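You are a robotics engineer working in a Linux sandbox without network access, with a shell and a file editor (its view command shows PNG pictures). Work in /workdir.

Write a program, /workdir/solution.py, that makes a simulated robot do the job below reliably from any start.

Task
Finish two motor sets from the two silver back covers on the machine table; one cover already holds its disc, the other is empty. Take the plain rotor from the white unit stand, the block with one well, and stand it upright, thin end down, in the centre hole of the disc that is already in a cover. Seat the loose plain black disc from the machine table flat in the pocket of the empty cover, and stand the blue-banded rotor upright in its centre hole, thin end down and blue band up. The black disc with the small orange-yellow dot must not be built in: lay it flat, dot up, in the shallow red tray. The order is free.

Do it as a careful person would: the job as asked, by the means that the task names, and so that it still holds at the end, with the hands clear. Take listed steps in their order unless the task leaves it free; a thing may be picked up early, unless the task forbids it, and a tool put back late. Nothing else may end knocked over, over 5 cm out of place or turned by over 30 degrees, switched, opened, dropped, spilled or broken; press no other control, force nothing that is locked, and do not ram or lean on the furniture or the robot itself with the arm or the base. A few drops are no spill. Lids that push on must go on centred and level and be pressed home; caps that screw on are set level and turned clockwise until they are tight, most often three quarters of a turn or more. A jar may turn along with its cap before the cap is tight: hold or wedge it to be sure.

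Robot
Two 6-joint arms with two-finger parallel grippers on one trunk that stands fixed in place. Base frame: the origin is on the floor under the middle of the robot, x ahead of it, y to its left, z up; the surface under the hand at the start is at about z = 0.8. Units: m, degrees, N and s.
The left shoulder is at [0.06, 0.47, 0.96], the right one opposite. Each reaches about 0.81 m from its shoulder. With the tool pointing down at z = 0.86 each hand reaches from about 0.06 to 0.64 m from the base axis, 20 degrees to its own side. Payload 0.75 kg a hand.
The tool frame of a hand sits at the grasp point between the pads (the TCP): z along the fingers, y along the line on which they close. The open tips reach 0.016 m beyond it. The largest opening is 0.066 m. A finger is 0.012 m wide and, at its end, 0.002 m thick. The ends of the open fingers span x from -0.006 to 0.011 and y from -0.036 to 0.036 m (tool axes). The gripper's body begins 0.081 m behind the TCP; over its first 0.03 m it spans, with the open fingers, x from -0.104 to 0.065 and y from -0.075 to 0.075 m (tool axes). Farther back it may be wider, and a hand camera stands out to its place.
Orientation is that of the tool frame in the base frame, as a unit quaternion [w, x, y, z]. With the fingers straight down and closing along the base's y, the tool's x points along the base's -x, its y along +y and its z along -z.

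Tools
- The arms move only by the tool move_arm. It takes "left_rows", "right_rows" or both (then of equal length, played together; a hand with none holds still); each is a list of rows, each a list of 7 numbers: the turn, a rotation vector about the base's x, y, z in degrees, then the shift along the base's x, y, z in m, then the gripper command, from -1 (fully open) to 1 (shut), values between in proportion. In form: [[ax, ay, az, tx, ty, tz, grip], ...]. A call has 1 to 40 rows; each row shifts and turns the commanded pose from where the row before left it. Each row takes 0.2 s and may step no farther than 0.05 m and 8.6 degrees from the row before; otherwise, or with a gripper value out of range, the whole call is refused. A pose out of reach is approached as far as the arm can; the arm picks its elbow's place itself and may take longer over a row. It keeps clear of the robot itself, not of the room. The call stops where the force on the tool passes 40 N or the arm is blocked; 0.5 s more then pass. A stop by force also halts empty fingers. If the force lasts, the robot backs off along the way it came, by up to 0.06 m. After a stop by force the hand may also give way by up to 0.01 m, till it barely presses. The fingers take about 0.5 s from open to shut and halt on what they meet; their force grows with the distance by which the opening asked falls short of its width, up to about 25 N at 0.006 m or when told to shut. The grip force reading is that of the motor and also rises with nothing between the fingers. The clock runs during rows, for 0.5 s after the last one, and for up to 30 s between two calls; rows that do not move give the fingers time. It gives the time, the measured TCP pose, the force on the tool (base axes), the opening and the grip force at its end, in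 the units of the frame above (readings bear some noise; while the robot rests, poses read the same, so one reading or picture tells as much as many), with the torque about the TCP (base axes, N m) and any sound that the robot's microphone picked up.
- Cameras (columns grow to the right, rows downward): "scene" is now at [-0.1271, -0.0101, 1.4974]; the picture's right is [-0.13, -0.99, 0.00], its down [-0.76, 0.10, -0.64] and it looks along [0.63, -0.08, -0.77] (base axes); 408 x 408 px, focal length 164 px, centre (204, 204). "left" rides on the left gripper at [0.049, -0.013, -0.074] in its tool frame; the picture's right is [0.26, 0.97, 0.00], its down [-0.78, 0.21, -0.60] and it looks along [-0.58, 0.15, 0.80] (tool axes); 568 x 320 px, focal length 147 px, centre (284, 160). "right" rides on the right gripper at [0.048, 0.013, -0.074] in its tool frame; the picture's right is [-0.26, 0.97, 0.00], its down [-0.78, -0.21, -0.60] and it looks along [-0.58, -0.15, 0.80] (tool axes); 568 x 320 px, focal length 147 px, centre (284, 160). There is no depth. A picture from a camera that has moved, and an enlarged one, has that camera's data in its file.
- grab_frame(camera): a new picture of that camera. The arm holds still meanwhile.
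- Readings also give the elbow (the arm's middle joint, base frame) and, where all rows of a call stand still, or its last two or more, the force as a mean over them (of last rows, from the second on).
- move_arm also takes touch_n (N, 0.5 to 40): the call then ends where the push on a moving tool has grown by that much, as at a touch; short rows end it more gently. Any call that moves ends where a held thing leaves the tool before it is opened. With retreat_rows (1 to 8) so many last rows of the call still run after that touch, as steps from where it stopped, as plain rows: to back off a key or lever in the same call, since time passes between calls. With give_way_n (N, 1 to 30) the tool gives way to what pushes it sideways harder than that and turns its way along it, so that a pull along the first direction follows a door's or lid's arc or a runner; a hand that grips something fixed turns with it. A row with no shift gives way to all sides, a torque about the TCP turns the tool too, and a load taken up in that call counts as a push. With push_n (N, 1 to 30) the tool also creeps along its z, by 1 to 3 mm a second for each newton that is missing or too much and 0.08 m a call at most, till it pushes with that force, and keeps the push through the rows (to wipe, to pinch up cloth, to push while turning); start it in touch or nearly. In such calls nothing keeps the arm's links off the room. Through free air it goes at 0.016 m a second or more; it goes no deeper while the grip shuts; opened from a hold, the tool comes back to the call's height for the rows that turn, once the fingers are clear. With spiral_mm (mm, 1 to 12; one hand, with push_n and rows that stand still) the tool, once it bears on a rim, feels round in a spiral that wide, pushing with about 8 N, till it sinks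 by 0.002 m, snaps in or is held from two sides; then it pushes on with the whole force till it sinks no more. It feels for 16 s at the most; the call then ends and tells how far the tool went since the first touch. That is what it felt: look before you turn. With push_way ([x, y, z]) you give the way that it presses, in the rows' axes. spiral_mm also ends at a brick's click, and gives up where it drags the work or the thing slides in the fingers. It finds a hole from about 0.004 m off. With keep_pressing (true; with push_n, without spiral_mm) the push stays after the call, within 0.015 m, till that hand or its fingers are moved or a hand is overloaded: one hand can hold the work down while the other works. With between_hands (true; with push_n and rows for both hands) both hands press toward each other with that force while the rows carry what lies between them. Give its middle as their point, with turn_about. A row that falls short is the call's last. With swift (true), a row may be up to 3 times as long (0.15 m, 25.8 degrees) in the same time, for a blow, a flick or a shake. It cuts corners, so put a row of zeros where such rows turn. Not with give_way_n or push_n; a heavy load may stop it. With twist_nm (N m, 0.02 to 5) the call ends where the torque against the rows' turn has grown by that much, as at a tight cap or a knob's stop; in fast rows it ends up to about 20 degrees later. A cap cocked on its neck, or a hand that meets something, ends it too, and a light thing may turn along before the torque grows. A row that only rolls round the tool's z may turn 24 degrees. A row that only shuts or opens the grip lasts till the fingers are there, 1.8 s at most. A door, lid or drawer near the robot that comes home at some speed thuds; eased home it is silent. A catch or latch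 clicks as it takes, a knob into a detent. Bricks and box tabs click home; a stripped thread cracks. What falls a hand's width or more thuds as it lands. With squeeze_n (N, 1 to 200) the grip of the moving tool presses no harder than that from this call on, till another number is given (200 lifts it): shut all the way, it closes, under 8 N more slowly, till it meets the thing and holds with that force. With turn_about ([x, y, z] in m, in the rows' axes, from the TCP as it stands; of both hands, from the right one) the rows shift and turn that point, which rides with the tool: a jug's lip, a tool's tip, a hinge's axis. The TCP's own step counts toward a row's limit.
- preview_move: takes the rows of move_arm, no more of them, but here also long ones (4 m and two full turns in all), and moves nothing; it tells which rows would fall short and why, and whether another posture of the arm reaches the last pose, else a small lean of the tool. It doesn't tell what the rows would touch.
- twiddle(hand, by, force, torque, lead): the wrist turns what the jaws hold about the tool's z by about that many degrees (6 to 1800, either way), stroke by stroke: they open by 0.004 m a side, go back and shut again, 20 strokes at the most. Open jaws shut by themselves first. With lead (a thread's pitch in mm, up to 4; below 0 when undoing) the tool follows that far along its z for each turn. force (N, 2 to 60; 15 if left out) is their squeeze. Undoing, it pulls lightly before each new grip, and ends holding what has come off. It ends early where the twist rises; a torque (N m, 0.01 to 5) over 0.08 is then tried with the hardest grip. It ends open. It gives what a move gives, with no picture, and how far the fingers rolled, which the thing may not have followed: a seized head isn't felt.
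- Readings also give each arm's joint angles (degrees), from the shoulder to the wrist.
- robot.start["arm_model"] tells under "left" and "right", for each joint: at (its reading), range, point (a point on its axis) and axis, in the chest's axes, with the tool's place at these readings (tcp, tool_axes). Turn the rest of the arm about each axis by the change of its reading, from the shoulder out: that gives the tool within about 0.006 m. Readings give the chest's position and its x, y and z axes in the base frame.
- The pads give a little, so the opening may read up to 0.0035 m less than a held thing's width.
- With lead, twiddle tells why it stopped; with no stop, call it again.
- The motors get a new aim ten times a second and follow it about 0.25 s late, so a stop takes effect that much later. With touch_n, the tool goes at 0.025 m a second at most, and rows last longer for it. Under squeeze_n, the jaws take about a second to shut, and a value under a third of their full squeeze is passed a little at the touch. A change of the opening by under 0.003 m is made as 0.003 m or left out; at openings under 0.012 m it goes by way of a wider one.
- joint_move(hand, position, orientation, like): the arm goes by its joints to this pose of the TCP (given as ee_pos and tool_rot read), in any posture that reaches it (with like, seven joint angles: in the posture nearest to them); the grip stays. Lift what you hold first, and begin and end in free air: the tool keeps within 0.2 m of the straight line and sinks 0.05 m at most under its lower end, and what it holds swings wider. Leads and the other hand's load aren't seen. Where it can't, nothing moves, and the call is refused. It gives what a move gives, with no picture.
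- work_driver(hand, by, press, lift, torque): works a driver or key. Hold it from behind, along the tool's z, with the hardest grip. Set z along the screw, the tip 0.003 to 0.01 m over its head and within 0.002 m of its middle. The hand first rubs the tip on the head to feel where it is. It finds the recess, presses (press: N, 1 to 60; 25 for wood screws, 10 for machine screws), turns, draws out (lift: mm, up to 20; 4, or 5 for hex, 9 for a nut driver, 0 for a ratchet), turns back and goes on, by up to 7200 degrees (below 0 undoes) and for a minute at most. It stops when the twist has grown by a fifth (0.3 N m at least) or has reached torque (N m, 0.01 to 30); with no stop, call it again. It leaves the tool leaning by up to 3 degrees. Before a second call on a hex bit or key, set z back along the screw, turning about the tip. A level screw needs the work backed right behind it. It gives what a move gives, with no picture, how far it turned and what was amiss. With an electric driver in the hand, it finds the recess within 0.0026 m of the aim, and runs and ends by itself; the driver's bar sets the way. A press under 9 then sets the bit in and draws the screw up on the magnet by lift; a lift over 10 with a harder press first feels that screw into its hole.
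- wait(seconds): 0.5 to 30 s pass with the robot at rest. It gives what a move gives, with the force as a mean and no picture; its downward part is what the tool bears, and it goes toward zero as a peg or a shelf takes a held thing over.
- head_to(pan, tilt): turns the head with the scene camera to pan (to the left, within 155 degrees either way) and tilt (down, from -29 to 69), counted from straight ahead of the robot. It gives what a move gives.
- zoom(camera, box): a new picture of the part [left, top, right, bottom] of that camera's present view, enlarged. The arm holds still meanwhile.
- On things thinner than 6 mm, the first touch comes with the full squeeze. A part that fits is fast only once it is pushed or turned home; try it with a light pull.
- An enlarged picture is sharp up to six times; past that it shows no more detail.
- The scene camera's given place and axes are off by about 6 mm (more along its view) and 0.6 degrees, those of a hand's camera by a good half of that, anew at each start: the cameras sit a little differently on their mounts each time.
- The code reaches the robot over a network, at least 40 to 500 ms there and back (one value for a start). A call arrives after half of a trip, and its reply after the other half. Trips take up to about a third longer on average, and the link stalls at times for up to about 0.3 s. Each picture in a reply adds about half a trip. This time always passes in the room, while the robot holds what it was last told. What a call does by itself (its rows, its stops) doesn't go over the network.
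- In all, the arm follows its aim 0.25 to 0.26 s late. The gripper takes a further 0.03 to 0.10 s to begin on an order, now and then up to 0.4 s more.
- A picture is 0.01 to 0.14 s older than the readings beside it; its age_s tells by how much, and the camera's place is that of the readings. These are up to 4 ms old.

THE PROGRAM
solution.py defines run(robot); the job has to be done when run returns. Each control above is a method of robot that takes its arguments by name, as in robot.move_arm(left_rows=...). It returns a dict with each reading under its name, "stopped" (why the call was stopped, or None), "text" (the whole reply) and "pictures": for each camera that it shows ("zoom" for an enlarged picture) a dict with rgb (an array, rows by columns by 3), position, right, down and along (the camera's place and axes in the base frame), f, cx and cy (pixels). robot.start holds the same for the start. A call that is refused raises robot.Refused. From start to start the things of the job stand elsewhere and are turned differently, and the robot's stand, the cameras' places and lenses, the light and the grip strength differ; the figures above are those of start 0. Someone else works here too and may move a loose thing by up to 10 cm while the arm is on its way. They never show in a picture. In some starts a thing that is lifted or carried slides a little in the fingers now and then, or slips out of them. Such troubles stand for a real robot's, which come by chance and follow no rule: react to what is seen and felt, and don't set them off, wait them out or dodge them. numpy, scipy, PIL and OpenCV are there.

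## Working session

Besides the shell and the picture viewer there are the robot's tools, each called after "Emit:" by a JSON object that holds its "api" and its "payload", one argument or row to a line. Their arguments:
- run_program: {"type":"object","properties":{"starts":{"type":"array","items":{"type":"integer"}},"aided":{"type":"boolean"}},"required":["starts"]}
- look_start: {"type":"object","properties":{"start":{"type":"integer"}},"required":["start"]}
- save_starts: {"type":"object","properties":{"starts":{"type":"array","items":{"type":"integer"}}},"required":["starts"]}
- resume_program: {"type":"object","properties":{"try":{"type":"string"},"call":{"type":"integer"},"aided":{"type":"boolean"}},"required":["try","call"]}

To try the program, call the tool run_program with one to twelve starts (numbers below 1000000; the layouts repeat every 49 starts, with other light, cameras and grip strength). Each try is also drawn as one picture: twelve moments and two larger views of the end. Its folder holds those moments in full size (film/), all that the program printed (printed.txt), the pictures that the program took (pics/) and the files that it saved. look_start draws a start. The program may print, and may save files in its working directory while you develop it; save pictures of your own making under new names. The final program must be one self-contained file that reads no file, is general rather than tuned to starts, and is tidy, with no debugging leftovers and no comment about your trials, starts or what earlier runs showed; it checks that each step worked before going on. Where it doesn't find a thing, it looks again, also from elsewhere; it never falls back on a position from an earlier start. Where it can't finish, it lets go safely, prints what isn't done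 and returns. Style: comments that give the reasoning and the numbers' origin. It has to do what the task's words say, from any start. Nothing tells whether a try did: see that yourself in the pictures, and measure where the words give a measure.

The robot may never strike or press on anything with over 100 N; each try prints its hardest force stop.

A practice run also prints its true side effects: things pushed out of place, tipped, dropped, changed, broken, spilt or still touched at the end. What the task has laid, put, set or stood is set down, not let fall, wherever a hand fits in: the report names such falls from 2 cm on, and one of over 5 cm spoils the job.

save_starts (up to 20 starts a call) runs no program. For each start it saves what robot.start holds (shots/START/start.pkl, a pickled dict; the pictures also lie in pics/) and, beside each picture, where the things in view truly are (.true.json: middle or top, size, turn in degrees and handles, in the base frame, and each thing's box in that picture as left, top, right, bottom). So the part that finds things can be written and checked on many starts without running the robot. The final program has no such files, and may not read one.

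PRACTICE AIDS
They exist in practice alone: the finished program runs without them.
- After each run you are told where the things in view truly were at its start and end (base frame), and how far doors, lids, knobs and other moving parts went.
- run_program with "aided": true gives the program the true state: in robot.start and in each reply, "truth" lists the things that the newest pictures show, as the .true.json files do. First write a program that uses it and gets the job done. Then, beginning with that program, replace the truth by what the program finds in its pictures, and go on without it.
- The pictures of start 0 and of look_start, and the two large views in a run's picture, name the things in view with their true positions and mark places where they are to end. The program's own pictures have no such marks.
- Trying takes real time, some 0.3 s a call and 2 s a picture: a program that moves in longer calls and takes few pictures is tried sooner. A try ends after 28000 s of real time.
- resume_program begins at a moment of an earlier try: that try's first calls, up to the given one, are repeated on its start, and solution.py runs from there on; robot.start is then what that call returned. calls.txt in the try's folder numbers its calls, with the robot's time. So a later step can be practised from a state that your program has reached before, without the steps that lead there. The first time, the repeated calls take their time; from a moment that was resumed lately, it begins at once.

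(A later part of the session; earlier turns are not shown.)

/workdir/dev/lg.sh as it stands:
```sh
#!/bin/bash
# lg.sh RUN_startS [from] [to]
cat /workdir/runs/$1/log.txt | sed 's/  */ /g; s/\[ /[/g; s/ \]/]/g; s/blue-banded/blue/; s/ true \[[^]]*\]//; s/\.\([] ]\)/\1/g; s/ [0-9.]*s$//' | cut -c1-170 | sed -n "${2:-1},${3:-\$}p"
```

```bash
cd /workdir/dev; ./lg.sh 024_start8 | tail -n +60
```

```text
 105.5 c50 fingers right True [1.4 -0.8 -2.7 -0 0.1 0]
 105.5 c51 v018 right plain disc ok f211 sup 1.00 n 104 sur 0.7 err [5.5 -4 0.5] tilt 0.0/0
 105.5 c52 v019 right blue rotor ok f362 sup 0.72 n 113 sur 1.7 err [4.7 -4.2 -0] tilt 90.0/90
 105.5 c53 v020 right empty cover ok f781 sup 0.78 n 100 sur 1.9 err [6.3 -4.4 -0.2] tilt 0.1/0
 109.0 c54 line miss [0.6 -0.2 0.6 -0.2 -0.1] F [-6 -6 -3] over -4.6
 109.0 c55 v021 right plain disc ok f212 sup 1.00 n 104 sur 0.9 err [6.1 -4 0.6] tilt 0.1/0
 111.4 c56 line miss [0.5 -1.1 0.8 -0.1 0.1] F [-6 -7 -3] over -4.5
 111.4 c57 v022 right plain disc ok f196 sup 1.00 n 97 sur 0.7 err [6.3 -4 0.6] tilt 0.1/0
 113.2 c58 edge miss [-0.3 -0.3 -0.6 -0 0] F [-4 -4 -4]
 114.6 c59 jaws 0 -> 59.2
 114.6 c60 v023 right plain disc HELD ok f444 sup 1.00 n 92 sur 0.3 err [6.2 -4.1 -0] tilt 0.8/0
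 114.6 c60 taken; grip error [-0.3 -0.1 -0.8 -0 -0.6 -0]
 114.6 c60 SET plain disc
 118.1 c61 line miss [0.4 0.4 0.8 0.2 -0.2] F [-2 -1 -4] over -4.0
 118.1 c62 v024 right plain disc HELD ok f459 sup 1.00 n 92 sur 0.1 err [6.6 -3.6 0.8] tilt 0.5/0
 118.1 c62 relieved q [46.8 19.9 104.1 0.6 51.9 0.9] over -4.0 limit 10.7
 122.9 c63 travel right to [475.7 -140.1 874.1] miss [-1.2 0 -0.2 -0.2 0.2 -0] q [39.5 36.7 70.8 -0.2 68 9] zero [-0.7 -0 0.4 -0.7 -0.9 0.1]
 122.9 c64 v025 right plain disc HELD ok f459 sup 0.87 n 80 sur 0.1 err [6.5 -5.9 0.6] tilt 0.3/1
 122.9 c65 v026 right empty cover ok f427 sup 0.92 n 35 sur 1.6 err [7.4 -3.8 -0.2] tilt 0.1/0
 122.9 c66 v027 right blue rotor ok f265 sup 0.72 n 81 sur 2.0 err [6.4 -2.6 -0] tilt 90.0/90
 122.9 c66 v028 right plain disc HELD ok f265 sup 0.86 n 68 sur 0.6 err [6.3 -5.3 0.2] tilt 0.2/1
 125.7 c67 line miss [-1.1 -0.2 -0.5 -0.1 0.2] F [0 0 -4] over -2.0
 125.7 c68 v029 right plain disc HELD ok f459 sup 0.82 n 75 sur 0.2 err [6.5 -5.5 0.3] tilt 0.3/0
 125.7 c69 v030 right empty cover ok f426 sup 0.97 n 34 sur 1.5 err [6.6 -5 -0.2] tilt 0.1/0
 127.7 c70 edge miss [0.1 -0.4 -1 -0.6 0.6] F [-1 0 -4]
 129.2 c71 edge miss [1.3 0.3 2.9 -0.5 0.5] F [-11 -8 -4]
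 130.6 c72 edge miss [1.7 0.8 2.7 -0.6 0.6] F [-6 -4 -4]
 132.0 c73 edge miss [0.9 0.1 2.7 -0.7 0.8] F [-8 -7 -4]
 133.4 c74 jaws 66 -> 66.0
 136.7 c75 line miss [0.1 0.6 1.5 0.1 -0.2] F [3 3 0] over -2.8
 136.7 c76 v031 right empty cover ok f371 sup 0.96 n 69 sur 0.9 err [7.3 -4.7 -0.2] tilt 0.1/0
 136.7 c76 v032 right plain disc ok f371 sup 1.00 n 40 sur 0.3 err [6.8 -4.8 1] tilt 0.3/0
 136.7 c77 v033 right plain disc ok f881 sup 1.00 n 40 sur 0.3 err [6.9 -4.7 0.7] tilt 0.1/0
 136.7 c78 v034 right empty cover ok f424 sup 0.96 n 69 sur 0.4 err [7.3 -4.7 -0.2] tilt 0.1/0
 136.7 c78 v035 right plain disc ok f424 sup 1.00 n 40 sur 0.7 err [7 -4.7 0.4] tilt 0.1/0
 136.7 c78 seat True [0.4 -0.5 22]
 136.7 c78 TAKE dotted disc right lean 15
 140.6 c79 jaws 66 -> 66.0
 145.1 c80 travel right to [312.1 74.1 884.2] miss [2.7 -1.7 -4.3 -0.4 0.2 0.1] q [65.8 45.3 55.1 -0.7 65.7 5.4] zero [-0.6 -0 0.4 -0.7 -0.8 0.2]
 145.1 c80 fingers right True [1.5 -0.8 -2.6 -0 -0 0]
 145.1 c81 v036 right dotted disc ok f252 sup 1.00 n 104 sur 1.1 err [7.7 -1.9 -0.1] tilt 0.1/0
 145.1 c82 v037 right plain rotor ok f376 sup 0.66 n 96 sur 2.1 err [8 -3.3 0.6] tilt 1.3/0
 145.1 c83 v038 right filled cover ok f882 sup 0.88 n 51 sur 2.2 err [8.5 -2.6 -0.1] tilt 0.1/0
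 145.1 c83 v039 right built-in disc ok f882 sup 0.88 n 23 sur 2.3 err [8.3 -2.5 0.3] tilt 0.2/0
 148.3 c84 line miss [1.6 -0.1 2 0 0] F [2 2 -2] over -2.0
 148.3 c85 v040 right dotted disc ok f207 sup 1.00 n 104 sur 0.8 err [6.7 -3 -0.1] tilt 0.1/0
 150.2 c86 edge miss [1 -0.5 -0.2 0 0.1] F [0 0 -1]
 151.9 c87 line miss [-0.9 0.8 1.3 0.2 -0.1] F [5 12 0] over -2.0
 151.9 c88 v041 right dotted disc ok f195 sup 1.00 n 98 sur 0.7 err [6.6 -3.1 -0.1] tilt 0.1/0
 153.8 c89 edge miss [0.5 -1.6 -1.6 0.3 -0.2] F [3 9 -2]
 155.2 c90 edge miss [0.4 -0.3 -1.5 0.7 -0.2] F [4 11 -2]
 156.6 c91 edge miss [1 0.6 0.9 0.7 -0.3] F [7 15 0]
 158.0 c92 edge miss [-0.3 -0.7 1.2 0.3 0] F [-6 -12 -3]
 159.5 c93 edge miss [0.1 0.1 0.4 0.6 -0.2] F [4 9 0]
 160.9 c94 jaws 0 -> 59.2
 160.9 c95 v042 right dotted disc HELD ok f467 sup 1.00 n 93 sur 0.3 err [6.6 -3 0.2] tilt 0.7/0
 160.9 c95 taken; grip error [-0.2 -0.1 0.2 0.4 -1 -0]
 160.9 c95 SET dotted disc
 164.3 c96 line miss [-0.8 0.1 -0.5 0.3 0.1] F [7 17 -2] over -1.2
 164.3 c97 v043 right dotted disc HELD ok f485 sup 1.00 n 93 sur 0.1 err [6.8 -2.8 0.8] tilt 0.4/0
 164.3 c97 relieved q [66 46.1 58.6 -0.5 60.3 5.4] over -1.2 limit 10.7
 172.1 c98 travel right to [625 -232.5 867.4] miss [0.5 0.3 -0.3 -0.3 0.1 0.2] q [25.3 49.8 49.3 -6.3 67 26.2] zero [-0.4 -0 0.3 -0.8 -0.7 0.6]
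 172.1 c99 v044 right dotted disc HELD ok f485 sup 1.00 n 93 sur 0.0 err [4.5 -7.1 0.5] tilt 0.3/1
 172.1 c100 v045 right tray ok f203 sup 0.98 n 51 sur 1.4 err [3.2 -6.4 0.1] tilt 0.1/0
 172.1 c100 v046 right dotted disc HELD ok f203 sup 1.00 n 90 sur 0.6 err [4.4 -6.2 -0.1] tilt 0.2/1
 174.9 c101 line miss [-0.5 0.6 0.1 -0.1 0] F [9 3 -3] over -1.0
 174.9 c102 v047 right dotted disc HELD ok f485 sup 1.00 n 93 sur 0.1 err [3.7 -6 0] tilt 0.1/1
 174.9 c103 v048 right tray ok f185 sup 0.98 n 47 sur 0.5 err [3.2 -6.1 0.1] tilt 0.1/0
 174.9 c103 v049 right dotted disc HELD ok f185 sup 0.98 n 88 sur 0.8 err [3.8 -6 0.2] tilt 0.0/1
 177.0 c104 edge miss [-1.8 -0.1 1.3 -0 0] F [-6 -3 -5]
 178.4 c105 edge miss [0.1 1 4 -0.1 0] F [-6 -2 -3]
 179.8 c106 jaws 66 -> 66.0
 183.1 c107 line miss [-1.9 0.5 -3.3 -0 0.2] F [22 12 0] over -1.9
 183.1 c108 v050 right dotted disc ok f461 sup 0.97 n 101 sur 0.7 err [3.9 -6.1 0.5] tilt 1.2/0
 183.1 c108 TAKE blue rotor right lean 60
 185.1 c109 jaws 54 -> 53.9
 189.0 c110 travel right to [451.3 -255.9 914.6] miss [1.2 -0 3.6 0 -0.2 -0.2] q [23.8 41 59.3 12.9 107.3 23.7] zero [-0.3 -0.1 0.6 -0.8 -0.8 0.7]
 189.0 c110 fingers right True [1.6 -0.8 -2.5 -0 -0.1 0.1]
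 189.0 c111 v051 right blue rotor ok f329 sup 0.73 n 138 sur 2.1 err [3.3 -3.3 -0.1] tilt 90.0/90
 189.0 c112 v052 right dotted disc ok f781 sup 0.99 n 103 sur 1.5 err [3.2 -5.9 0.4] tilt 1.0/0
 192.0 c113 line miss [1.4 1.5 6.4 -0 -0.4] F [-11 -5 -3] over -2.7
 192.0 c114 v053 right blue rotor ok f257 sup 0.72 n 133 sur 2.0 err [3.9 -4.2 -0.1] tilt 90.0/90
 193.8 c115 edge miss [0.7 1.1 2.3 -0 -0.4] F [2 2 -1]
 196.8 c116 line miss [-1.1 -0 -0.1 0 0.2] F [-9 -4 -2] over -2.7
 196.8 c117 v054 right blue rotor ok f177 sup 0.72 n 128 sur 1.8 err [3.5 -4.2 -0.1] tilt 90.0/90
 198.6 c118 edge miss [-0.1 0.4 1.2 -0 -0.1] F [-11 -4 -3]
 200.0 c119 jaws 0 -> 39.4
 200.0 c120 v055 right blue rotor HELD ok f166 sup 0.78 n 112 sur 1.2 err [3.6 -5.1 -0.3] tilt 89.7/90
 200.0 c120 taken; grip error [-1.5 0.2 -0.2 0.1 0.2 -0]
 200.0 c120 SET blue rotor
 203.8 c121 line miss [3 1 2.5 0 0.6] F [12 6 -8] over 0.3
 203.8 c122 v056 right blue rotor HELD ok f168 sup 0.65 n 95 sur 0.9 err [3.6 -4.9 -0.7] tilt 90.1/91
 206.2 c123 relieved q [25.8 47.6 62 0.1 117 26] over -0.2 limit 10.7
 213.8 c124 travel right to [474.5 -145.5 918.2] miss [-1.3 1.6 -3.4 0.2 0.3 -0] q [20.6 29.6 96.1 74.7 58.3 -116.1] zero [-0.3 -0.1 0.5 -0.8 -0.6 0.8]
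 213.8 c125 v057 right blue rotor HELD ok f169 sup 0.63 n 93 sur 0.4 err [3.4 -4.8 1.5] tilt 0.6/1
 213.8 c126 v058 right empty cover ok f486 sup 0.72 n 21 sur 0.7 err [4.8 -4.6 -0.2] tilt 0.0/0
 213.8 c126 v059 right plain disc ok f486 sup 1.00 n 20 sur 1.3 err [4 -4.9 0.3] tilt 0.0/0
 213.8 c127 v060 right stand ok f682 sup 0.92 n 24 sur 1.1 err [6.6 -3.8 0.1] tilt 0.1/0
 213.8 c128 v061 right plain rotor FAIL f882 sup 0.26 n 17 sur 0.9 err [7.9 -2.9 -0.1] tilt 1.2/0
 213.8 c129 v062 right filled cover FAIL f881 None err [8.1 -3.3 -0.1] tilt 0.1/0
 213.8 c129 v063 right built-in disc FAIL f881 None err [7.9 -3.2 0.4] tilt 0.2/0
 216.9 c130 line miss [-2 -0.1 -2 0.2 0.3] F [-3 -1 -10] over -0.5
 216.9 c131 v064 right blue rotor HELD ok f170 sup 0.61 n 89 sur 0.7 err [3.5 -5.2 0.9] tilt 1.1/1
 216.9 c132 v065 right empty cover ok f445 sup 0.73 n 27 sur 0.8 err [4.3 -5 -0.1] tilt 0.1/0
 216.9 c132 v066 right plain disc ok f445 sup 1.00 n 30 sur 0.5 err [3.9 -5.1 0.3] tilt 0.1/0
 216.9 c133 v067 scene empty cover ok f1223 sup 0.97 n 57 sur 1.7 err [4.7 -4.2 -0.1] tilt 0.0/0
 216.9 c133 v068 scene plain disc ok f1223 sup 0.94 n 29 sur 1.0 err [4.2 -4.1 0.3] tilt 0.0/0
 216.9 c133 v069 scene blue rotor HELD ok f1223 sup 0.78 n 126 sur 1.3 err [4 -4.4 -0.3] tilt 0.5/1
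 219.5 c134 edge miss [0.2 0.5 1.6 0.5 -1.1] F [-4 -1 -10]
 220.9 c135 edge miss [-0.3 0.2 -0.4 0.4 -0.9] F [9 1 -12]
 222.4 c136 edge miss [1 0.6 3.9 0.6 -2.3] F [10 4 -9]
 225.0 c137 line miss [6 4.7 16.6 1.4 -0.7] F [10 4 -2] over -0.3
 227.8 c138 line miss [5.8 5 16.6 1.3 -1] F [-5 -1 -2] over -0.3
 230.4 c139 line miss [6 4.9 16.6 1.6 -1.1] F [6 2 -2] over -0.3
 231.8 c140 jaws 54 -> 54.6
 235.4 c141 line miss [1.1 0.6 1.2 0.2 -0.3] F [-1 0 -2] over -3.9
 235.4 c142 v070 right blue rotor FAIL f245 sup 0.41 n 72 sur 3.0 err [10.7 14.7 4.3] tilt 1.9/16
 235.4 c143 v071 right blue rotor ok f204 sup 0.57 n 90 sur 4.0 err [3.5 3.9 0.7] tilt 6.5/16
 235.4 c143 TAKE blue rotor right lean 45
 238.5 c144 jaws 54 -> 54.2
 254.2 c146 travel right to [395.5 -133.7 952.4] miss [-0.9 -2.2 -1 -0.4 0.2 0.2] q [62.5 16.9 101.4 -54.5 59.4 108.6] zero [-0.3 -0 0.3 -0.9 -0.5 1]
 254.2 c146 fingers right True [1.7 -0.9 -2.6 -0.1 -0.1 0]
 254.2 c147 v072 right blue rotor FAIL f308 sup 0.31 n 56 sur 1.4 err [1.5 4.9 0.7] tilt 6.5/17
 254.2 c148 v073 right blue rotor FAIL f265 sup 0.29 n 53 sur 0.9 err [1.5 4.9 0.7] tilt 6.5/17
 254.2 c148 PRINT the right camera does not show the blue rotor where it should be
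 261.9 c149 travel right to [330 -440 1040] miss [-0.1 2 -1.3 -0 0.3 -0.7] q [7 -16.1 110.8 0.9 85.8 6.4] zero [-0.3 -0 0.3 -0.9 -0.5 1]
 261.9 c149 fingers right True [1.7 -0.9 -2.6 -0.1 -0.1 0]
 261.9 c149 fingers left True [-6.4 -0.6 0 0.2 0.1 0.2]
 261.9 c158 v074 scene stand ok f1223 sup 0.99 n 95 sur 1.2 err [6.5 -3.8 0.1] tilt 0.1/0
 261.9 c158 v075 scene tray ok f1223 sup 0.74 n 58 sur 1.3 err [3.3 -6.3 0.1] tilt 0.2/0
 261.9 c158 v076 scene filled cover ok f1223 sup 0.86 n 51 sur 0.2 err [8.2 -3.3 -0.1] tilt 0.1/0
 261.9 c158 v077 scene empty cover ok f1223 sup 0.72 n 52 sur 2.3 err [4.3 -3.7 -0.1] tilt 0.0/0
 261.9 c158 v078 scene dotted disc FAIL f1223 sup 0.47 n 49 sur 1.0 err [3 -5.9 0.5] tilt 1.1/0
 261.9 c158 v079 scene plain rotor ok f1223 sup 0.76 n 108 sur 1.6 err [7.9 -3.1 -0.1] tilt 0.4/0
 261.9 c158 find dotted disc MISSING
 261.9 c158 find blue rotor MISSING
 261.9 c158 STOCK done [1, 1, 0, 0]
 261.9 c158 SEARCH
 283.1 c159 travel right to [420 -120 1060] miss [1.8 0.5 2.3 -0.1 -0.3 0.2] q [53.6 15.4 74 -24.1 73.2 55.9] zero [-0.3 -0 0.3 -0.9 -0.5 1]
 283.1 c160 v080 right empty cover ok f556 sup 0.74 n 49 sur 0.8 err [4.2 -3.7 -0.1] tilt 0.0/0
 283.1 c160 v081 right plain disc FAIL f556 sup 0.42 n 17 sur 2.8 err [3.8 -4.7 0.3] tilt 0.0/0
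 283.1 c161 v082 right stand ok f571 sup 1.00 n 45 sur 1.8 err [6.6 -3.7 0.1] tilt 0.1/0
 283.1 c164 find dotted disc MISSING
 283.1 c164 find blue rotor MISSING
 302.8 c165 travel right to [330 -440 1040] miss [-0.9 0.2 0.1 -0.2 0.2 0.1] q [6.8 -16.3 110.8 0.7 86.1 5.4] zero [-0.2 0 0.3 -0.9 -0.5 1]
 308.9 c166 travel left to [420 120 1060] miss [-0.6 0.3 -2.5 0.6 0.2 0] q [53.8 14.8 75.8 -26.6 74.3 58.8] zero [-0.3 0.6 -0.8 1.6 -1.5 -1.6]
 308.9 c167 v083 left plain rotor ok f408 sup 0.74 n 103 sur 1.1 err [7.9 -2.9 -0.1] tilt 0.5/0
 308.9 c168 v084 left stand ok f446 sup 0.90 n 45 sur 0.8 err [6.4 -3.8 0.1] tilt 0.2/0
 308.9 c169 v085 left filled cover ok f804 sup 0.90 n 26 sur 1.5 err [7.6 -3.3 -0.1] tilt 0.1/0
 308.9 c169 v086 left built-in disc FAIL f804 None err [7.4 -3.2 0.4] tilt 0.2/0
 308.9 c172 find dotted disc Disc err [5.6 -5.5 -4.2] tilt 0.0/0
 308.9 c172 find blue rotor MISSING
 324.3 c173 travel left to [330 440 1040] miss [1.1 -2 1.7 -0.1 -0.2 0.1] q [6.9 -16.8 111.3 -1.6 86.9 8.2] zero [-0.3 0.5 -0.6 1.7 -1.6 -1.5]
 324.3 c173 fingers right True [1.7 -1 -2.6 -0.1 -0.1 0]
 324.3 c173 fingers left True [-6.5 -0.5 -0 0.2 0.1 0.2]
 324.3 c182 v087 scene stand ok f1223 sup 0.98 n 94 sur 0.9 err [6.3 -3.8 0] tilt 0.2/0
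 324.3 c182 v088 scene tray ok f1223 sup 0.72 n 56 sur 0.9 err [3.2 -6.1 0.1] tilt 0.2/0
 324.3 c182 v089 scene filled cover ok f1223 sup 0.83 n 49 sur 0.2 err [7.8 -3.3 -0.1] tilt 0.2/0
 324.3 c182 v090 scene empty cover ok f1223 sup 0.71 n 51 sur 0.6 err [4.4 -3.7 -0.1] tilt 0.0/0
 324.3 c182 v091 scene dotted disc FAIL f1223 sup 0.47 n 49 sur 0.6 err [5.7 -5.5 -4.2] tilt 0.0/0
 324.3 c182 v092 scene plain rotor ok f1223 sup 0.79 n 112 sur 0.9 err [8.7 -2.7 -0.5] tilt 0.4/0
 324.3 c182 find dotted disc MISSING
 324.3 c182 find blue rotor MISSING
 324.3 c182 STOCK done [1, 1, 0, 0]
 324.3 c182 SEARCH
 342.8 c183 travel right to [460 -240 1060] miss [-2.1 1.8 -0.7 0.4 0.2 0] q [25 1.9 92.7 15.8 59 -31] zero [-0.2 -0 0.3 -0.9 -0.5 1]
 342.8 c184 v093 right empty cover ok f553 sup 0.69 n 50 sur 0.5 err [4.3 -3.7 -0.1] tilt 0.0/0
 342.8 c184 v094 right plain disc FAIL f553 None err [3.9 -4.7 0.3] tilt 0.0/0
 342.8 c185 v095 right stand ok f716 sup 0.78 n 63 sur 1.5 err [6.3 -3.8 0] tilt 0.2/0
 342.8 c186 v096 right plain rotor ok f881 sup 0.76 n 63 sur 1.5 err [8.7 -2.7 -0.1] tilt 0.4/0
 342.8 c189 find dotted disc Disc err [4.9 -4.8 -4.1] tilt 0.0/0
 342.8 c189 find blue rotor BlueRotor err [-38.6 487.2 -69] tilt 90.0/17
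 351.4 c190 travel right to [330 -440 1040] miss [1.5 -0.5 0.1 -0.4 0.3 -0] q [6.7 -15.8 110.2 0.5 86.2 5.5] zero [-0.2 -0 0.4 -0.9 -0.5 1]
 351.4 c190 fingers right True [1.7 -1 -2.6 -0.1 -0.1 0]
 351.4 c190 fingers left True [-6.5 -0.5 -0 0.2 0.1 0.2]
 351.4 c199 v097 scene stand ok f1223 sup 0.99 n 95 sur 0.8 err [6.4 -3.9 -0.1] tilt 0.2/0
 351.4 c199 v098 scene tray ok f1223 sup 0.72 n 56 sur 0.8 err [2.9 -6.3 0.1] tilt 0.3/0
 351.4 c199 v099 scene filled cover ok f1223 sup 0.87 n 48 sur 0.2 err [7.8 -3.3 0] tilt 0.2/0
 351.4 c199 v100 scene empty cover ok f1223 sup 0.71 n 51 sur 0.6 err [4.2 -3.7 -0.2] tilt 0.0/0
 351.4 c199 v101 scene dotted disc FAIL f1223 sup 0.48 n 50 sur 1.0 err [4.9 -4.8 -4.1] tilt 0.0/0
 351.4 c199 v102 scene plain rotor ok f1223 sup 0.75 n 107 sur 0.7 err [8.4 -2.9 -0.1] tilt 0.4/0
 351.4 c199 v103 scene blue rotor FAIL f1223 None err [-38.6 487.3 -69] tilt 90.0/17
 351.4 c199 find dotted disc MISSING
 351.4 c199 find blue rotor MISSING
 351.4 c199 STOCK done [1, 1, 0, 0]
 351.4 c199 SEARCH
 373.4 c200 travel right to [420 -120 1060] miss [-0.5 -2.3 1.1 -0.3 -0.2 0.2] q [53.6 14.8 75 -24.2 73 56] zero [-0.2 -0 0.4 -0.9 -0.5 1]
 373.4 c201 v104 right empty cover ok f547 sup 0.76 n 50 sur 1.0 err [4.3 -3.7 -0.2] tilt 0.0/0
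 373.4 c201 v105 right plain disc FAIL f547 sup 0.42 n 17 sur 2.5 err [3.9 -4.7 0.3] tilt 0.1/0
 373.4 c202 v106 right stand ok f577 sup 0.98 n 45 sur 1.3 err [6.5 -3.7 -0.1] tilt 0.2/0
 373.4 c205 find dotted disc MISSING
 373.4 c205 find blue rotor MISSING
 393.0 c206 travel right to [330 -440 1040] miss [-0.1 0.6 -0.2 0 0.2 -0.1] q [6.7 -16.2 110.6 0.9 86 5.4] zero [-0.2 -0 0.4 -0.9 -0.5 1.1]
 399.1 c207 travel left to [420 120 1060] miss [1.2 1.5 -2.5 0.3 -0.1 0.1] q [53.5 14.7 76 -26.8 73.8 58.9] zero [-0.3 0.5 -0.6 1.7 -1.6 -1.5]
 399.1 c208 v107 left plain rotor ok f407 sup 0.75 n 100 sur 0.8 err [8.4 -2.7 -0.1] tilt 0.4/0
 399.1 c209 v108 left stand ok f472 sup 0.94 n 44 sur 0.5 err [6.5 -3.7 -0.1] tilt 0.2/0
 399.1 c210 v109 left filled cover ok f865 sup 0.89 n 24 sur 1.1 err [7.7 -3.1 0] tilt 0.2/0
 399.1 c210 v110 left built-in disc FAIL f865 None err [7.5 -3 0.5] tilt 0.3/0
 399.1 c213 find dotted disc Disc err [5.4 -5.5 -4.2] tilt 0.0/0
 399.1 c213 find blue rotor BlueRotor err [363.6 -207.1 -69] tilt 90.0/17
 412.0 c214 travel left to [330 440 1040] miss [-1.6 0.3 1.9 -0.1 -0.2 0.2] q [6.6 -17.3 111.8 -1.7 87 8] zero [-0.3 0.5 -0.6 1.7 -1.6 -1.5]
 412.0 c214 fingers right True [1.7 -1 -2.6 -0.2 -0.1 0]
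 412.0 c214 fingers left True [-6.5 -0.5 -0.1 0.2 0.1 0.2]
 412.0 c223 v111 scene stand ok f1223 sup 0.98 n 94 sur 0.7 err [6.4 -3.8 -0.2] tilt 0.2/0
 412.0 c223 v112 scene tray ok f1223 sup 0.73 n 57 sur 0.7 err [3 -6.1 0.2] tilt 0.3/0
 412.0 c223 v113 scene filled cover ok f1223 sup 0.85 n 50 sur 0.2 err [7.6 -3.3 0] tilt 0.2/0
 412.0 c223 v114 scene empty cover ok f1223 sup 0.72 n 52 sur 0.5 err [4.3 -3.7 -0.2] tilt 0.1/0
 412.0 c223 v115 scene dotted disc FAIL f1223 sup 0.47 n 49 sur 0.6 err [5.5 -5.6 -4.2] tilt 0.0/0
 412.0 c223 v116 scene plain rotor ok f1223 sup 0.77 n 110 sur 0.6 err [8.4 -2.8 -0.2] tilt 0.4/0
 412.0 c223 v117 scene blue rotor FAIL f1223 sup 0.11 n 24 sur 1.7 err [363.5 -207.1 -69] tilt 90.0/17
 412.0 c223 find dotted disc MISSING
 412.0 c223 find blue rotor MISSING
 412.0 c223 STOCK done [1, 1, 0, 0]
 412.0 c223 SEARCH
 430.2 c224 travel right to [460 -240 1060] miss [3.6 -0.5 2.6 0.4 0.1 -0.1] q [24.3 2.6 91.2 16 59.8 -31.5] zero [-0.2 -0 0.4 -0.9 -0.6 1.1]
 430.2 c225 v118 right empty cover ok f542 sup 0.75 n 54 sur 0.7 err [4.3 -3.6 -0.2] tilt 0.1/0
 430.2 c225 v119 right plain disc FAIL f542 None err [3.9 -4.7 0.3] tilt 0.1/0
 430.2 c226 v120 right stand ok f690 sup 0.71 n 60 sur 1.3 err [6.4 -3.8 -0.2] tilt 0.2/0
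 430.2 c227 v121 right plain rotor ok f881 sup 0.74 n 67 sur 1.2 err [8.5 -2.7 -0.1] tilt 0.4/0
 430.2 c230 find dotted disc Disc err [5.3 -4.6 -4.1] tilt 0.1/0
 430.2 c230 find blue rotor MISSING
 438.8 c231 travel right to [330 -440 1040] miss [-2.3 1.4 -0.9 -0.2 0.3 0] q [7.1 -16.5 111 0.7 86.1 5.8] zero [-0.2 -0 0.4 -0.9 -0.6 1.1]
 442.0 c232 travel left to [460 240 1060] miss [-1.7 0.2 0.5 -0 0.4 -0.1] q [24.8 1.5 93.2 13 60.7 -28.6] zero [-0.3 0.5 -0.6 1.7 -1.6 -1.6]
 442.0 c233 v122 left stand ok f432 sup 0.88 n 81 sur 1.4 err [6.2 -4 -0.3] tilt 0.2/0
 442.0 c234 v123 left empty cover ok f882 sup 0.52 n 24 sur 2.5 err [4.5 -3.7 -0.3] tilt 0.0/0
 442.0 c234 v124 left plain disc ok f882 sup 0.75 n 30 sur 2.6 err [4.2 -4.6 -0] tilt 0.1/0
 442.0 c237 find blue rotor MISSING
 451.7 c238 travel left to [330 440 1040] miss [2.5 -2.8 -1.1 0.2 -0.5 0.3] q [7.5 -16.6 111.7 -2 86.1 9.1] zero [-0.3 0.5 -0.7 1.7 -1.5 -1.6]
 451.7 c238 fingers right True [1.8 -1 -2.7 -0.2 -0.1 0]
 451.7 c238 fingers left True [-6.5 -0.4 -0.2 0.3 0.1 0.2]
 451.7 c247 v125 scene stand ok f1223 sup 0.98 n 94 sur 0.7 err [6.7 -4.1 -0.2] tilt 0.2/0
 451.7 c247 v126 scene tray ok f1223 sup 0.76 n 59 sur 0.7 err [2.8 -6.5 0.1] tilt 0.4/0
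 451.7 c247 v127 scene filled cover ok f1223 sup 0.80 n 47 sur 0.2 err [8.1 -3.5 0.1] tilt 0.2/0
 451.7 c247 v128 scene empty cover ok f1223 sup 0.69 n 50 sur 0.5 err [4.5 -4 -0.3] tilt 0.0/0
 451.7 c247 v129 scene dotted disc FAIL f1223 sup 0.47 n 49 sur 0.8 err [5.5 -4.9 -4.1] tilt 0.0/0
 451.7 c247 v130 scene plain rotor ok f1223 sup 0.75 n 107 sur 0.6 err [8.9 -3 -0.1] tilt 0.4/0
 451.7 c247 find dotted disc MISSING
 451.7 c247 find blue rotor MISSING
 451.7 c247 STOCK done [1, 1, 0, 0]
 451.7 c247 PRINT Not done: the dotted disc is not seen in place in the tray.
 451.7 c247 PRINT Not done: the blue rotor is not seen in place in the plain disc.
 451.7 c247 END real 711 cpu 164
```

View /workdir/runs/024_start8/film.png

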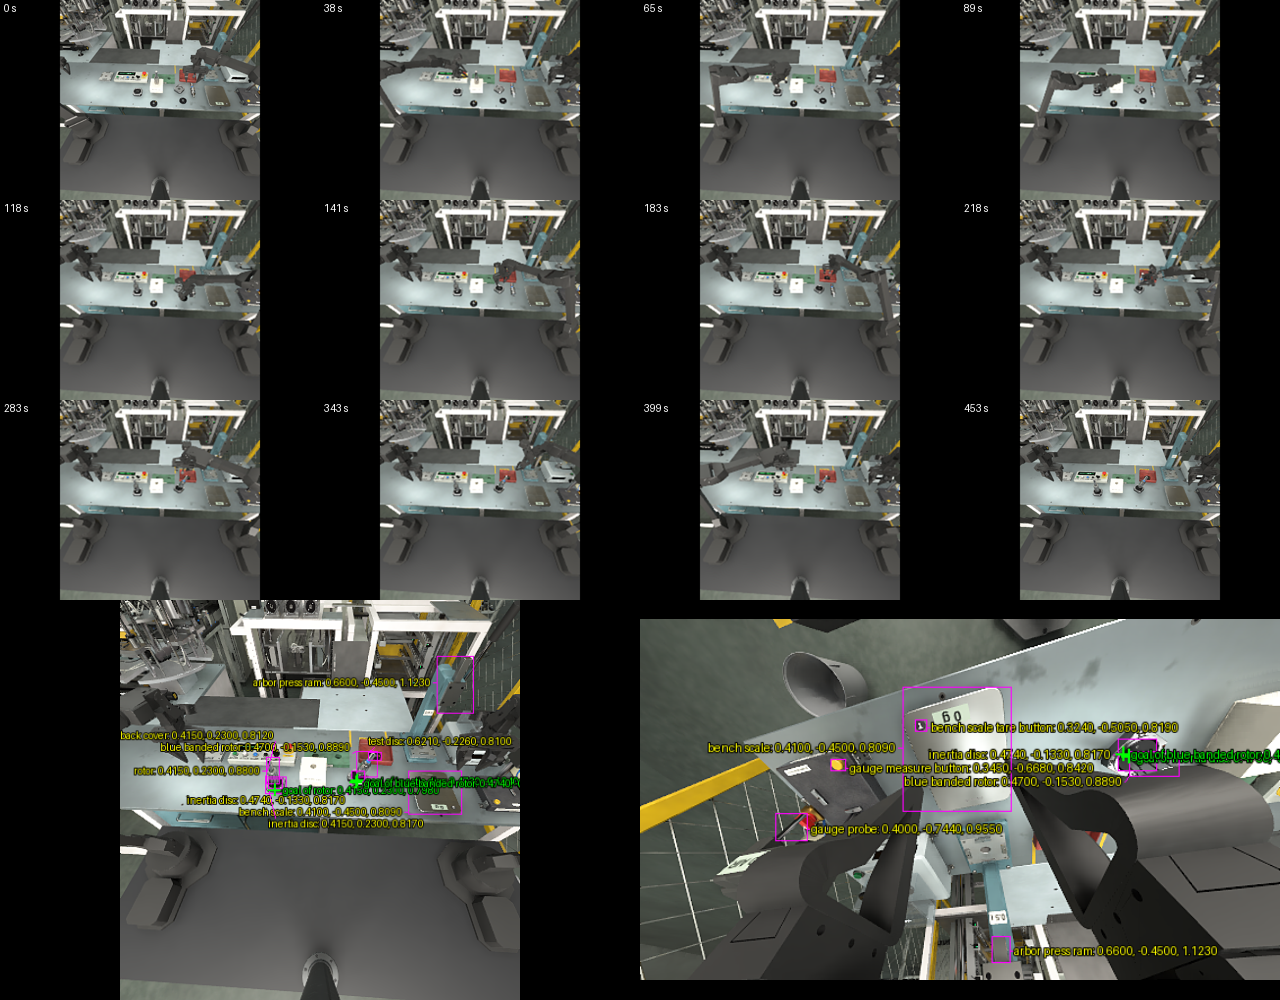

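```bash
cd /workdir/dev && ./lg.sh 024_start9 | grep -v ' v[0-9]* .* ok ' | grep -v fingers | cut -c1-140
```

```text
 5.0 c1 travel right to [330 -440 1040] miss [0.1 1.5 0.9 0.4 0.5 -0.1] q [6.3 -16 110.6 0.5 85.9 6.3] zero [0 0 0 0 0 0]
 11.6 c3 travel left to [330 440 1040] miss [1.6 0 -0.6 -0 0.4 0.1] q [6.2 -15.8 110.7 0.1 85.5 6.3] zero [0 0 0 0 0 0]
 11.6 c13 find stand Stand at [475.5 76.3 834] tilt 0.1
 11.6 c13 find tray Tray at [736.7 -204.9 815] tilt 0.1
 11.6 c13 find filled cover Cover err [-7.6 16.1 -0] tilt 0.1/0
 11.6 c13 find empty cover EmptyCover err [-2.2 16.1 0] tilt 0.0/0
 11.6 c13 find built-in disc SeatedDisc err [-9 15.8 0.5] tilt 0.1/0
 11.6 c13 find plain disc Disc err [0.8 13.7 0.5] tilt 0.0/0
 11.6 c13 find dotted disc Disc err [-3.7 13.6 -0.2] tilt 0.0/0
 11.6 c13 find plain rotor Rotor err [-4.2 16.7 -0] tilt 0.2/0
 11.6 c13 find blue rotor BlueRotor err [2.3 17.2 -0] tilt 90.0/90
 11.6 c13 STOCK done [0, 0, 0, 0]
 11.6 c13 TAKE plain rotor left lean 45
 40.5 c14 jaws 54 -> 54.0
 48.0 c15 travel left to [398.7 79.5 978.4] miss [-0.8 2.1 -0.6 0.6 -0 -0] q [63.4 20 90 -48.6 59 86.6] zero [0 0 0 0 0 0]
 54.0 c19 line miss [-1.2 -0.3 -1.2 0.2 0.1] F [0 3 -4] over -3.5
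 58.9 c21 line miss [-0.7 -0.4 -1.1 0.1 0.3] F [-6 9 -4] over -3.1
 61.9 c23 edge miss [1.4 -0.4 2.6 -0.5 -0.1] F [8 -12 1]
 63.7 c24 edge miss [-0.6 1.5 -1.1 0.1 0.3] F [-2 3 -3]
 65.6 c25 jaws 0 -> 39.7
 65.6 c26 taken; grip error [-0.9 0 -1 0.2 -0 0]
 65.6 c26 SET plain rotor
 71.0 c27 line miss [0 -1.5 4.1 -0.1 -0.4] F [1 -3 -9] over 0.7
 74.8 c29 relieved q [56.2 32.9 76.6 -38.2 81 82.2] over -0.3 limit 10.7
 79.0 c30 travel left to [415.2 238.3 917.6] miss [0.8 -0.6 3.2 0.2 -0.5 0.1] q [48.8 32.2 80 -31.6 93.8 129.1] zero [0.2 0.2 0.8 -4.1 0.6 1
 83.2 c33 line miss [0.7 0.1 1.5 0.3 -0.2] F [6 -7 -10] over -0.9
 83.2 c36 v017 scene plain rotor HELD FAIL f1208 sup 0.49 n 26 sur 0.5 err [1.3 12.2 0.4] tilt 0.2/1
 87.9 c37 edge miss [-0.6 -0.2 0.3 0.3 -0.6] F [6 -9 -10]
 89.7 c38 edge miss [-0.5 -0 0.7 0.3 -0.8] F [2 -2 -9]
 91.5 c39 edge miss [-0.2 0.3 1 1.1 -0.6] F [-3 4 -11]
 94.4 c40 line miss [0.5 1.2 3.7 0.5 -0.2] F [6 -10 -5] over -0.8
 96.2 c41 jaws 54 -> 53.7
 100.0 c42 line miss [0.7 -0.6 4.7 -0.1 -0.5] F [-2 3 0] over -3.3
 109.8 c44 travel left to [330 440 1040] miss [0.9 0.8 -1.7 0.3 0.2 0.4] q [6.1 -16.2 110.4 3.9 84.7 5.3] zero [0.2 0.2 0.7 -4.1 0.5 1.4]
 109.8 c44 TAKE plain disc right lean 5
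 111.6 c45 jaws 66 -> 65.9
 117.5 c46 travel right to [313.8 -189.9 883.5] miss [-1.4 -1.1 0.1 0 0.2 -0] q [47.9 9.4 113.6 -0.1 52.1 3] zero [0 0 0 0 0 0]
 123.3 c50 line miss [0.4 1.4 0.6 0.3 0.2] F [1 2 -2] over -5.5
 126.2 c52 edge miss [0.1 0 0.3 0 0.4] F [3 3 0]
 128.4 c53 line miss [0.1 -0.4 -0.8 -0.1 0] F [0 2 -3] over -5.4
 131.2 c55 edge miss [-0.4 -0.8 -0.9 -0.4 0.2] F [2 4 -2]
 133.0 c56 edge miss [1.1 0.6 2.9 0.2 -0.3] F [0 0 -1]
 134.8 c57 edge miss [0.8 1.2 0.6 0.2 -0.3] F [7 8 0]
 136.7 c58 edge miss [-0.3 -0.2 0.2 -0.2 0] F [1 2 -1]
 138.5 c59 jaws 0 -> 59.1
 138.5 c60 taken; grip error [-0.5 0 0.2 -0.1 -0.4 -0]
 138.5 c60 SET plain disc
 143.3 c61 line miss [-1.1 -0.5 -1 -0.1 0.1] F [-4 -4 -5] over -5.1
 143.3 c62 relieved q [48.4 11.1 117.3 -1.5 46.6 2.9] over -5.1 limit 10.7
 150.0 c63 travel right to [443.6 -88.2 875.2] miss [-0.3 0.1 -1 -0.1 0.2 0.2] q [45.2 38.3 68 -1.1 68.4 -1.1] zero [-0.3 0.6 -0.8 1.1 0.4 0
 155.8 c68 line miss [1 0.8 0.6 0.2 -0.2] F [1 2 -4] over -1.9
 159.4 c71 edge miss [1.7 0.2 1.4 -0.2 0.1] F [3 2 -2]
 161.2 c72 edge miss [-2 -1.6 -2.7 -0.6 0.5] F [-10 -10 -6]
 163.1 c73 edge miss [-0.9 -1.1 -1.7 -0.5 0.3] F [-6 -6 -5]
 165.0 c74 edge miss [2.2 1.4 0.9 -0 -0.4] F [3 3 -4]
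 166.8 c75 edge miss [1.5 0.4 1 -0.2 -0.1] F [-2 -3 -4]
 168.6 c76 edge miss [0.3 -0.4 -0.1 -0.3 0] F [-7 -8 -5]
 170.4 c77 edge miss [1.8 1 4.3 -0.1 -0.2] F [-3 -4 -3]
 172.3 c78 edge miss [0.9 0.6 2.1 -0.3 0] F [-1 0 -4]
 174.2 c79 jaws 66 -> 65.9
 177.8 c80 line miss [-0.6 0.2 0.9 0.2 -0.1] F [-7 -6 -3] over -2.8
 177.8 c82 seat False [0.9 0.3 26.8]
 177.8 c82 PUSH
 181.6 c83 travel right to [442.6 -90.1 890.6] miss [-0.3 1.2 1 0.2 -0.1 -0.2] q [45.1 36.9 67.4 -1.1 69.8 -0.8] zero [-0.2 0.3 -0.6 1.1 0.6
 181.6 c85 seat False [1 0.4 27.1]
 186.9 c86 travel right to [468.3 -56.5 873.6] miss [-0.8 0.1 1.2 0.1 0.1 -0.1] q [45.6 48.3 49.8 -1.1 76.3 -0.4] zero [-0.2 0.3 -0.6 1.1 0.
 189.8 c88 jaws 0 -> 0.0
 192.2 c89 line miss [1 0.2 -1.8 0.1 -0.2] F [3 4 0] over -2.0
 194.1 c90 edge miss [1.1 0.3 -1.6 0.1 -0.2] F [12 13 0]
 195.9 c91 edge miss [0.7 -0.1 -1.6 0 -0.1] F [10 10 0]
 197.7 c92 edge miss [0.1 -0.7 0.8 -0.2 0.1] F [8 8 0]
 200.8 c93 line miss [1 0.2 1.4 0.2 -0.3] F [15 15 1] over -2.2
 203.7 c94 line miss [-0.9 -0.2 0.6 0.1 -0.2] F [-2 -2 -2] over -2.8
 205.6 c95 jaws 66 -> 65.9
 205.6 c98 seat True [0.3 -0.2 22]
 205.6 c98 TAKE dotted disc right lean 35
 211.0 c99 jaws 66 -> 65.9
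 215.2 c100 travel right to [326.9 62.8 883.9] miss [-0.7 -0.8 -2.7 -0.2 0.1 -0] q [70.9 36.7 77 -34 42.8 59.2] zero [-0.2 0.3 -0.6 1.2 0.8 
 220.6 c104 line miss [0.4 -0 1.1 0.2 -0.1] F [-1 -4 -2] over -2.7
 223.9 c106 line miss [-0.1 0.2 -0.8 -0.1 0] F [0 0 -2] over -2.6
 226.6 c108 edge miss [0.3 -1.4 0.3 -0.3 0.6] F [-2 -8 -2]
 228.5 c109 edge miss [-0.9 -0.7 0.1 -0.3 1] F [-1 0 -1]
 230.3 c110 jaws 0 -> 59.4
 230.3 c111 taken; grip error [-1.7 -0 0.7 0.4 1.1 0]
 230.3 c111 SET dotted disc
 235.1 c112 line miss [0.7 1.6 2 0.3 -0.2] F [2 7 -2] over -1.8
 235.1 c113 relieved q [70.7 38.3 78.1 -33.9 40.4 60] over -1.8 limit 10.7
 244.4 c114 travel right to [705.7 -223.9 867.7] miss [-1.4 0.4 -2.3 -0.1 0.4 0.3] q [22.1 56.3 42.4 -5.4 47.5 7.5] zero [-0.2 0.3 -0.7 1 0.
 248.6 c117 line miss [0.1 0.2 -0.5 0.1 -0] F [0 0 -4] over -0.4
 252.4 c120 edge miss [-1.8 -1.1 0.8 0 0.3] F [-13 -6 -3]
 254.2 c121 edge miss [0.8 0.2 3 0.2 -0.6] F [-17 -6 -4]
 256.1 c122 jaws 66 -> 65.9
 259.8 c123 line miss [0.2 0.9 2.9 -0 -0.2] F [-19 -8 -4] over -1.4
 259.8 c124 TAKE blue rotor right lean 55
 262.8 c125 jaws 54 -> 54.0
 268.3 c126 travel right to [446.4 -246.9 914.4] miss [-0.8 0.4 0.4 0 -0.2 0] q [24.1 43.9 56.8 13.6 110.1 23.8] zero [-0 0.4 -0.7 0.8 1.3 1
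 268.3 c128 v062 right plain disc FAIL f733 None err [-1.4 3.8 0.2] tilt 0.2/0
 273.0 c129 line miss [-0.5 -1.2 -0.3 0 0.2] F [-8 -4 -3] over -2.6
 277.4 c131 line miss [-0.6 -0.8 0.3 -0 0.2] F [-2 -1 -2] over -2.5
 280.4 c133 edge miss [1 0.9 0.1 0 -0.5] F [11 5 0]
 282.2 c134 jaws 0 -> 39.4
 282.2 c135 taken; grip error [-0.7 0.1 0.5 0.1 -0.1 -0]
 282.2 c135 SET blue rotor
 287.3 c136 line miss [2.5 1.4 2.1 -0 0.4] F [-10 -4 -11] over 0.5
 291.1 c138 relieved q [25.8 50.4 60.8 0.4 122.9 25.4] over -0.2 limit 10.7
 298.6 c139 travel right to [440.4 -96.5 919.1] miss [1.7 0.2 2.5 0.3 -0.2 0.3] q [28.7 26.2 98 69.9 48.8 -109.4] zero [-0 0.3 -0.7 1 1.4 1.
 298.6 c143 v071 right plain rotor FAIL f705 sup 0.23 n 30 sur 3.5 err [-1.1 8.7 -1] tilt 0.8/0
 298.6 c144 v072 right filled cover FAIL f883 sup 0.44 n 15 sur 1.9 err [-2.4 4.8 -0] tilt 0.1/0
 298.6 c144 v073 right built-in disc FAIL f883 None err [-2.3 4.8 0.3] tilt 0.0/0
 305.2 c145 line miss [0.7 -0.4 0.3 0 0] F [1 1 -10] over -0.5
 310.0 c149 edge miss [-1 -0.5 0 -0.2 1.3] F [-4 -1 -11]
 311.9 c150 edge miss [0.5 -0.1 0.6 -0.1 0.2] F [-2 -1 -8]
 313.7 c151 edge miss [-0.8 0 0.9 -0.2 0.3] F [5 3 -11]
 316.6 c152 line miss [0.5 0.7 3.6 0.3 -0.2] F [-8 -3 -9] over -0.4
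 318.5 c153 jaws 54 -> 54.3
 322.3 c154 line miss [-0.1 -0.1 -0.9 0.2 0.1] F [6 2 -3] over -4.1
 330.8 c156 travel right to [330 -440 1040] miss [0.2 -0.6 0.2 -0.2 0.4 0.2] q [6.4 -16.4 111.5 -1.2 84.3 4.7] zero [-0.1 0.3 -0.6 1 1.4 1.4
 330.8 c156 TAKE plain rotor left lean 50
 332.6 c157 jaws 54 -> 53.7
 341.1 c158 travel left to [378.2 168.9 939.5] miss [-0.6 1.1 -1.2 0.5 0.4 -0.1] q [59.2 34.3 75.3 -36 98.8 125.4] zero [1 0.4 0.4 -4.1 0.6 
 345.7 c161 line miss [-1.1 1 -1 0.2 0.4] F [-5 7 -4] over -3.5
 350.3 c163 line miss [0.3 -0.1 -0.4 0.3 0.1] F [3 -3 -2] over -3.5
 353.2 c165 jaws 0 -> 39.4
 353.2 c166 taken; grip error [-0.4 -0 -0.4 -0 -0.3 -0]
 353.2 c166 SET plain rotor
 357.9 c167 line miss [0.1 -1.4 2.3 -0.4 -0.1] F [8 -10 -7] over -1.0
 357.9 c168 relieved q [50.2 32.8 82.2 -35.7 93.2 127.9] over -1.0 limit 10.7
 373.2 c170 travel left to [413 237.3 918.3] miss [-0.8 0 -0.8 -0.1 0.6 -0.1] q [11.5 13.8 115.1 66.7 57.4 -117.9] zero [1 0.4 0.3 -4.1 0.6 
 373.2 c174 v092 left blue rotor FAIL f808 sup 0.21 n 32 sur 3.0 err [-2.1 3.9 0.6] tilt 0.7/0
 373.2 c175 v093 left empty cover FAIL f883 None err [-1.4 3.6 -0.1] tilt 0.2/0
 373.2 c175 v094 left plain disc FAIL f883 None err [-2 3.7 0.3] tilt 0.2/0
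 380.0 c176 line miss [-0.9 0.8 0.2 0 0.2] F [-2 0 -10] over -2.6
 384.7 c180 edge miss [0.2 0.3 1.1 2.1 0.9] F [3 0 -9]
 386.5 c181 edge miss [0.1 0.1 -0.4 2.1 1] F [4 -1 -10]
 388.3 c182 edge miss [0.4 -0 -0.3 2 0.9] F [7 0 -10]
 390.2 c183 edge miss [0.2 0.1 -0.2 2 0.9] F [4 0 -11]
 392.0 c184 edge miss [0.3 0 -0.1 2.1 0.9] F [3 1 -9]
 393.9 c185 edge miss [0.3 0 -0.1 2.1 0.8] F [3 0 -10]
 395.7 c186 edge miss [-0.3 -0.7 0.9 2.2 -0.4] F [4 1 -10]
 398.6 c187 line miss [0.1 -1.4 3.5 -0.5 0.2] F [-4 0 -6] over -2.3
 400.5 c188 jaws 54 -> 54.3
 404.4 c189 line miss [-0.6 -1.1 1.4 -0.1 -0.2] F [1 0 0] over -5.3
 413.3 c191 travel left to [330 440 1040] miss [-0.6 0.8 -2 0.1 0.3 0.2] q [5.3 -16.6 111.2 3.9 84.8 5.2] zero [0.9 0.4 0.2 -3.9 0.5 1.1]
 413.3 c200 STOCK done [1, 1, 1, 1]
 413.3 c200 END real 536 cpu 40
```

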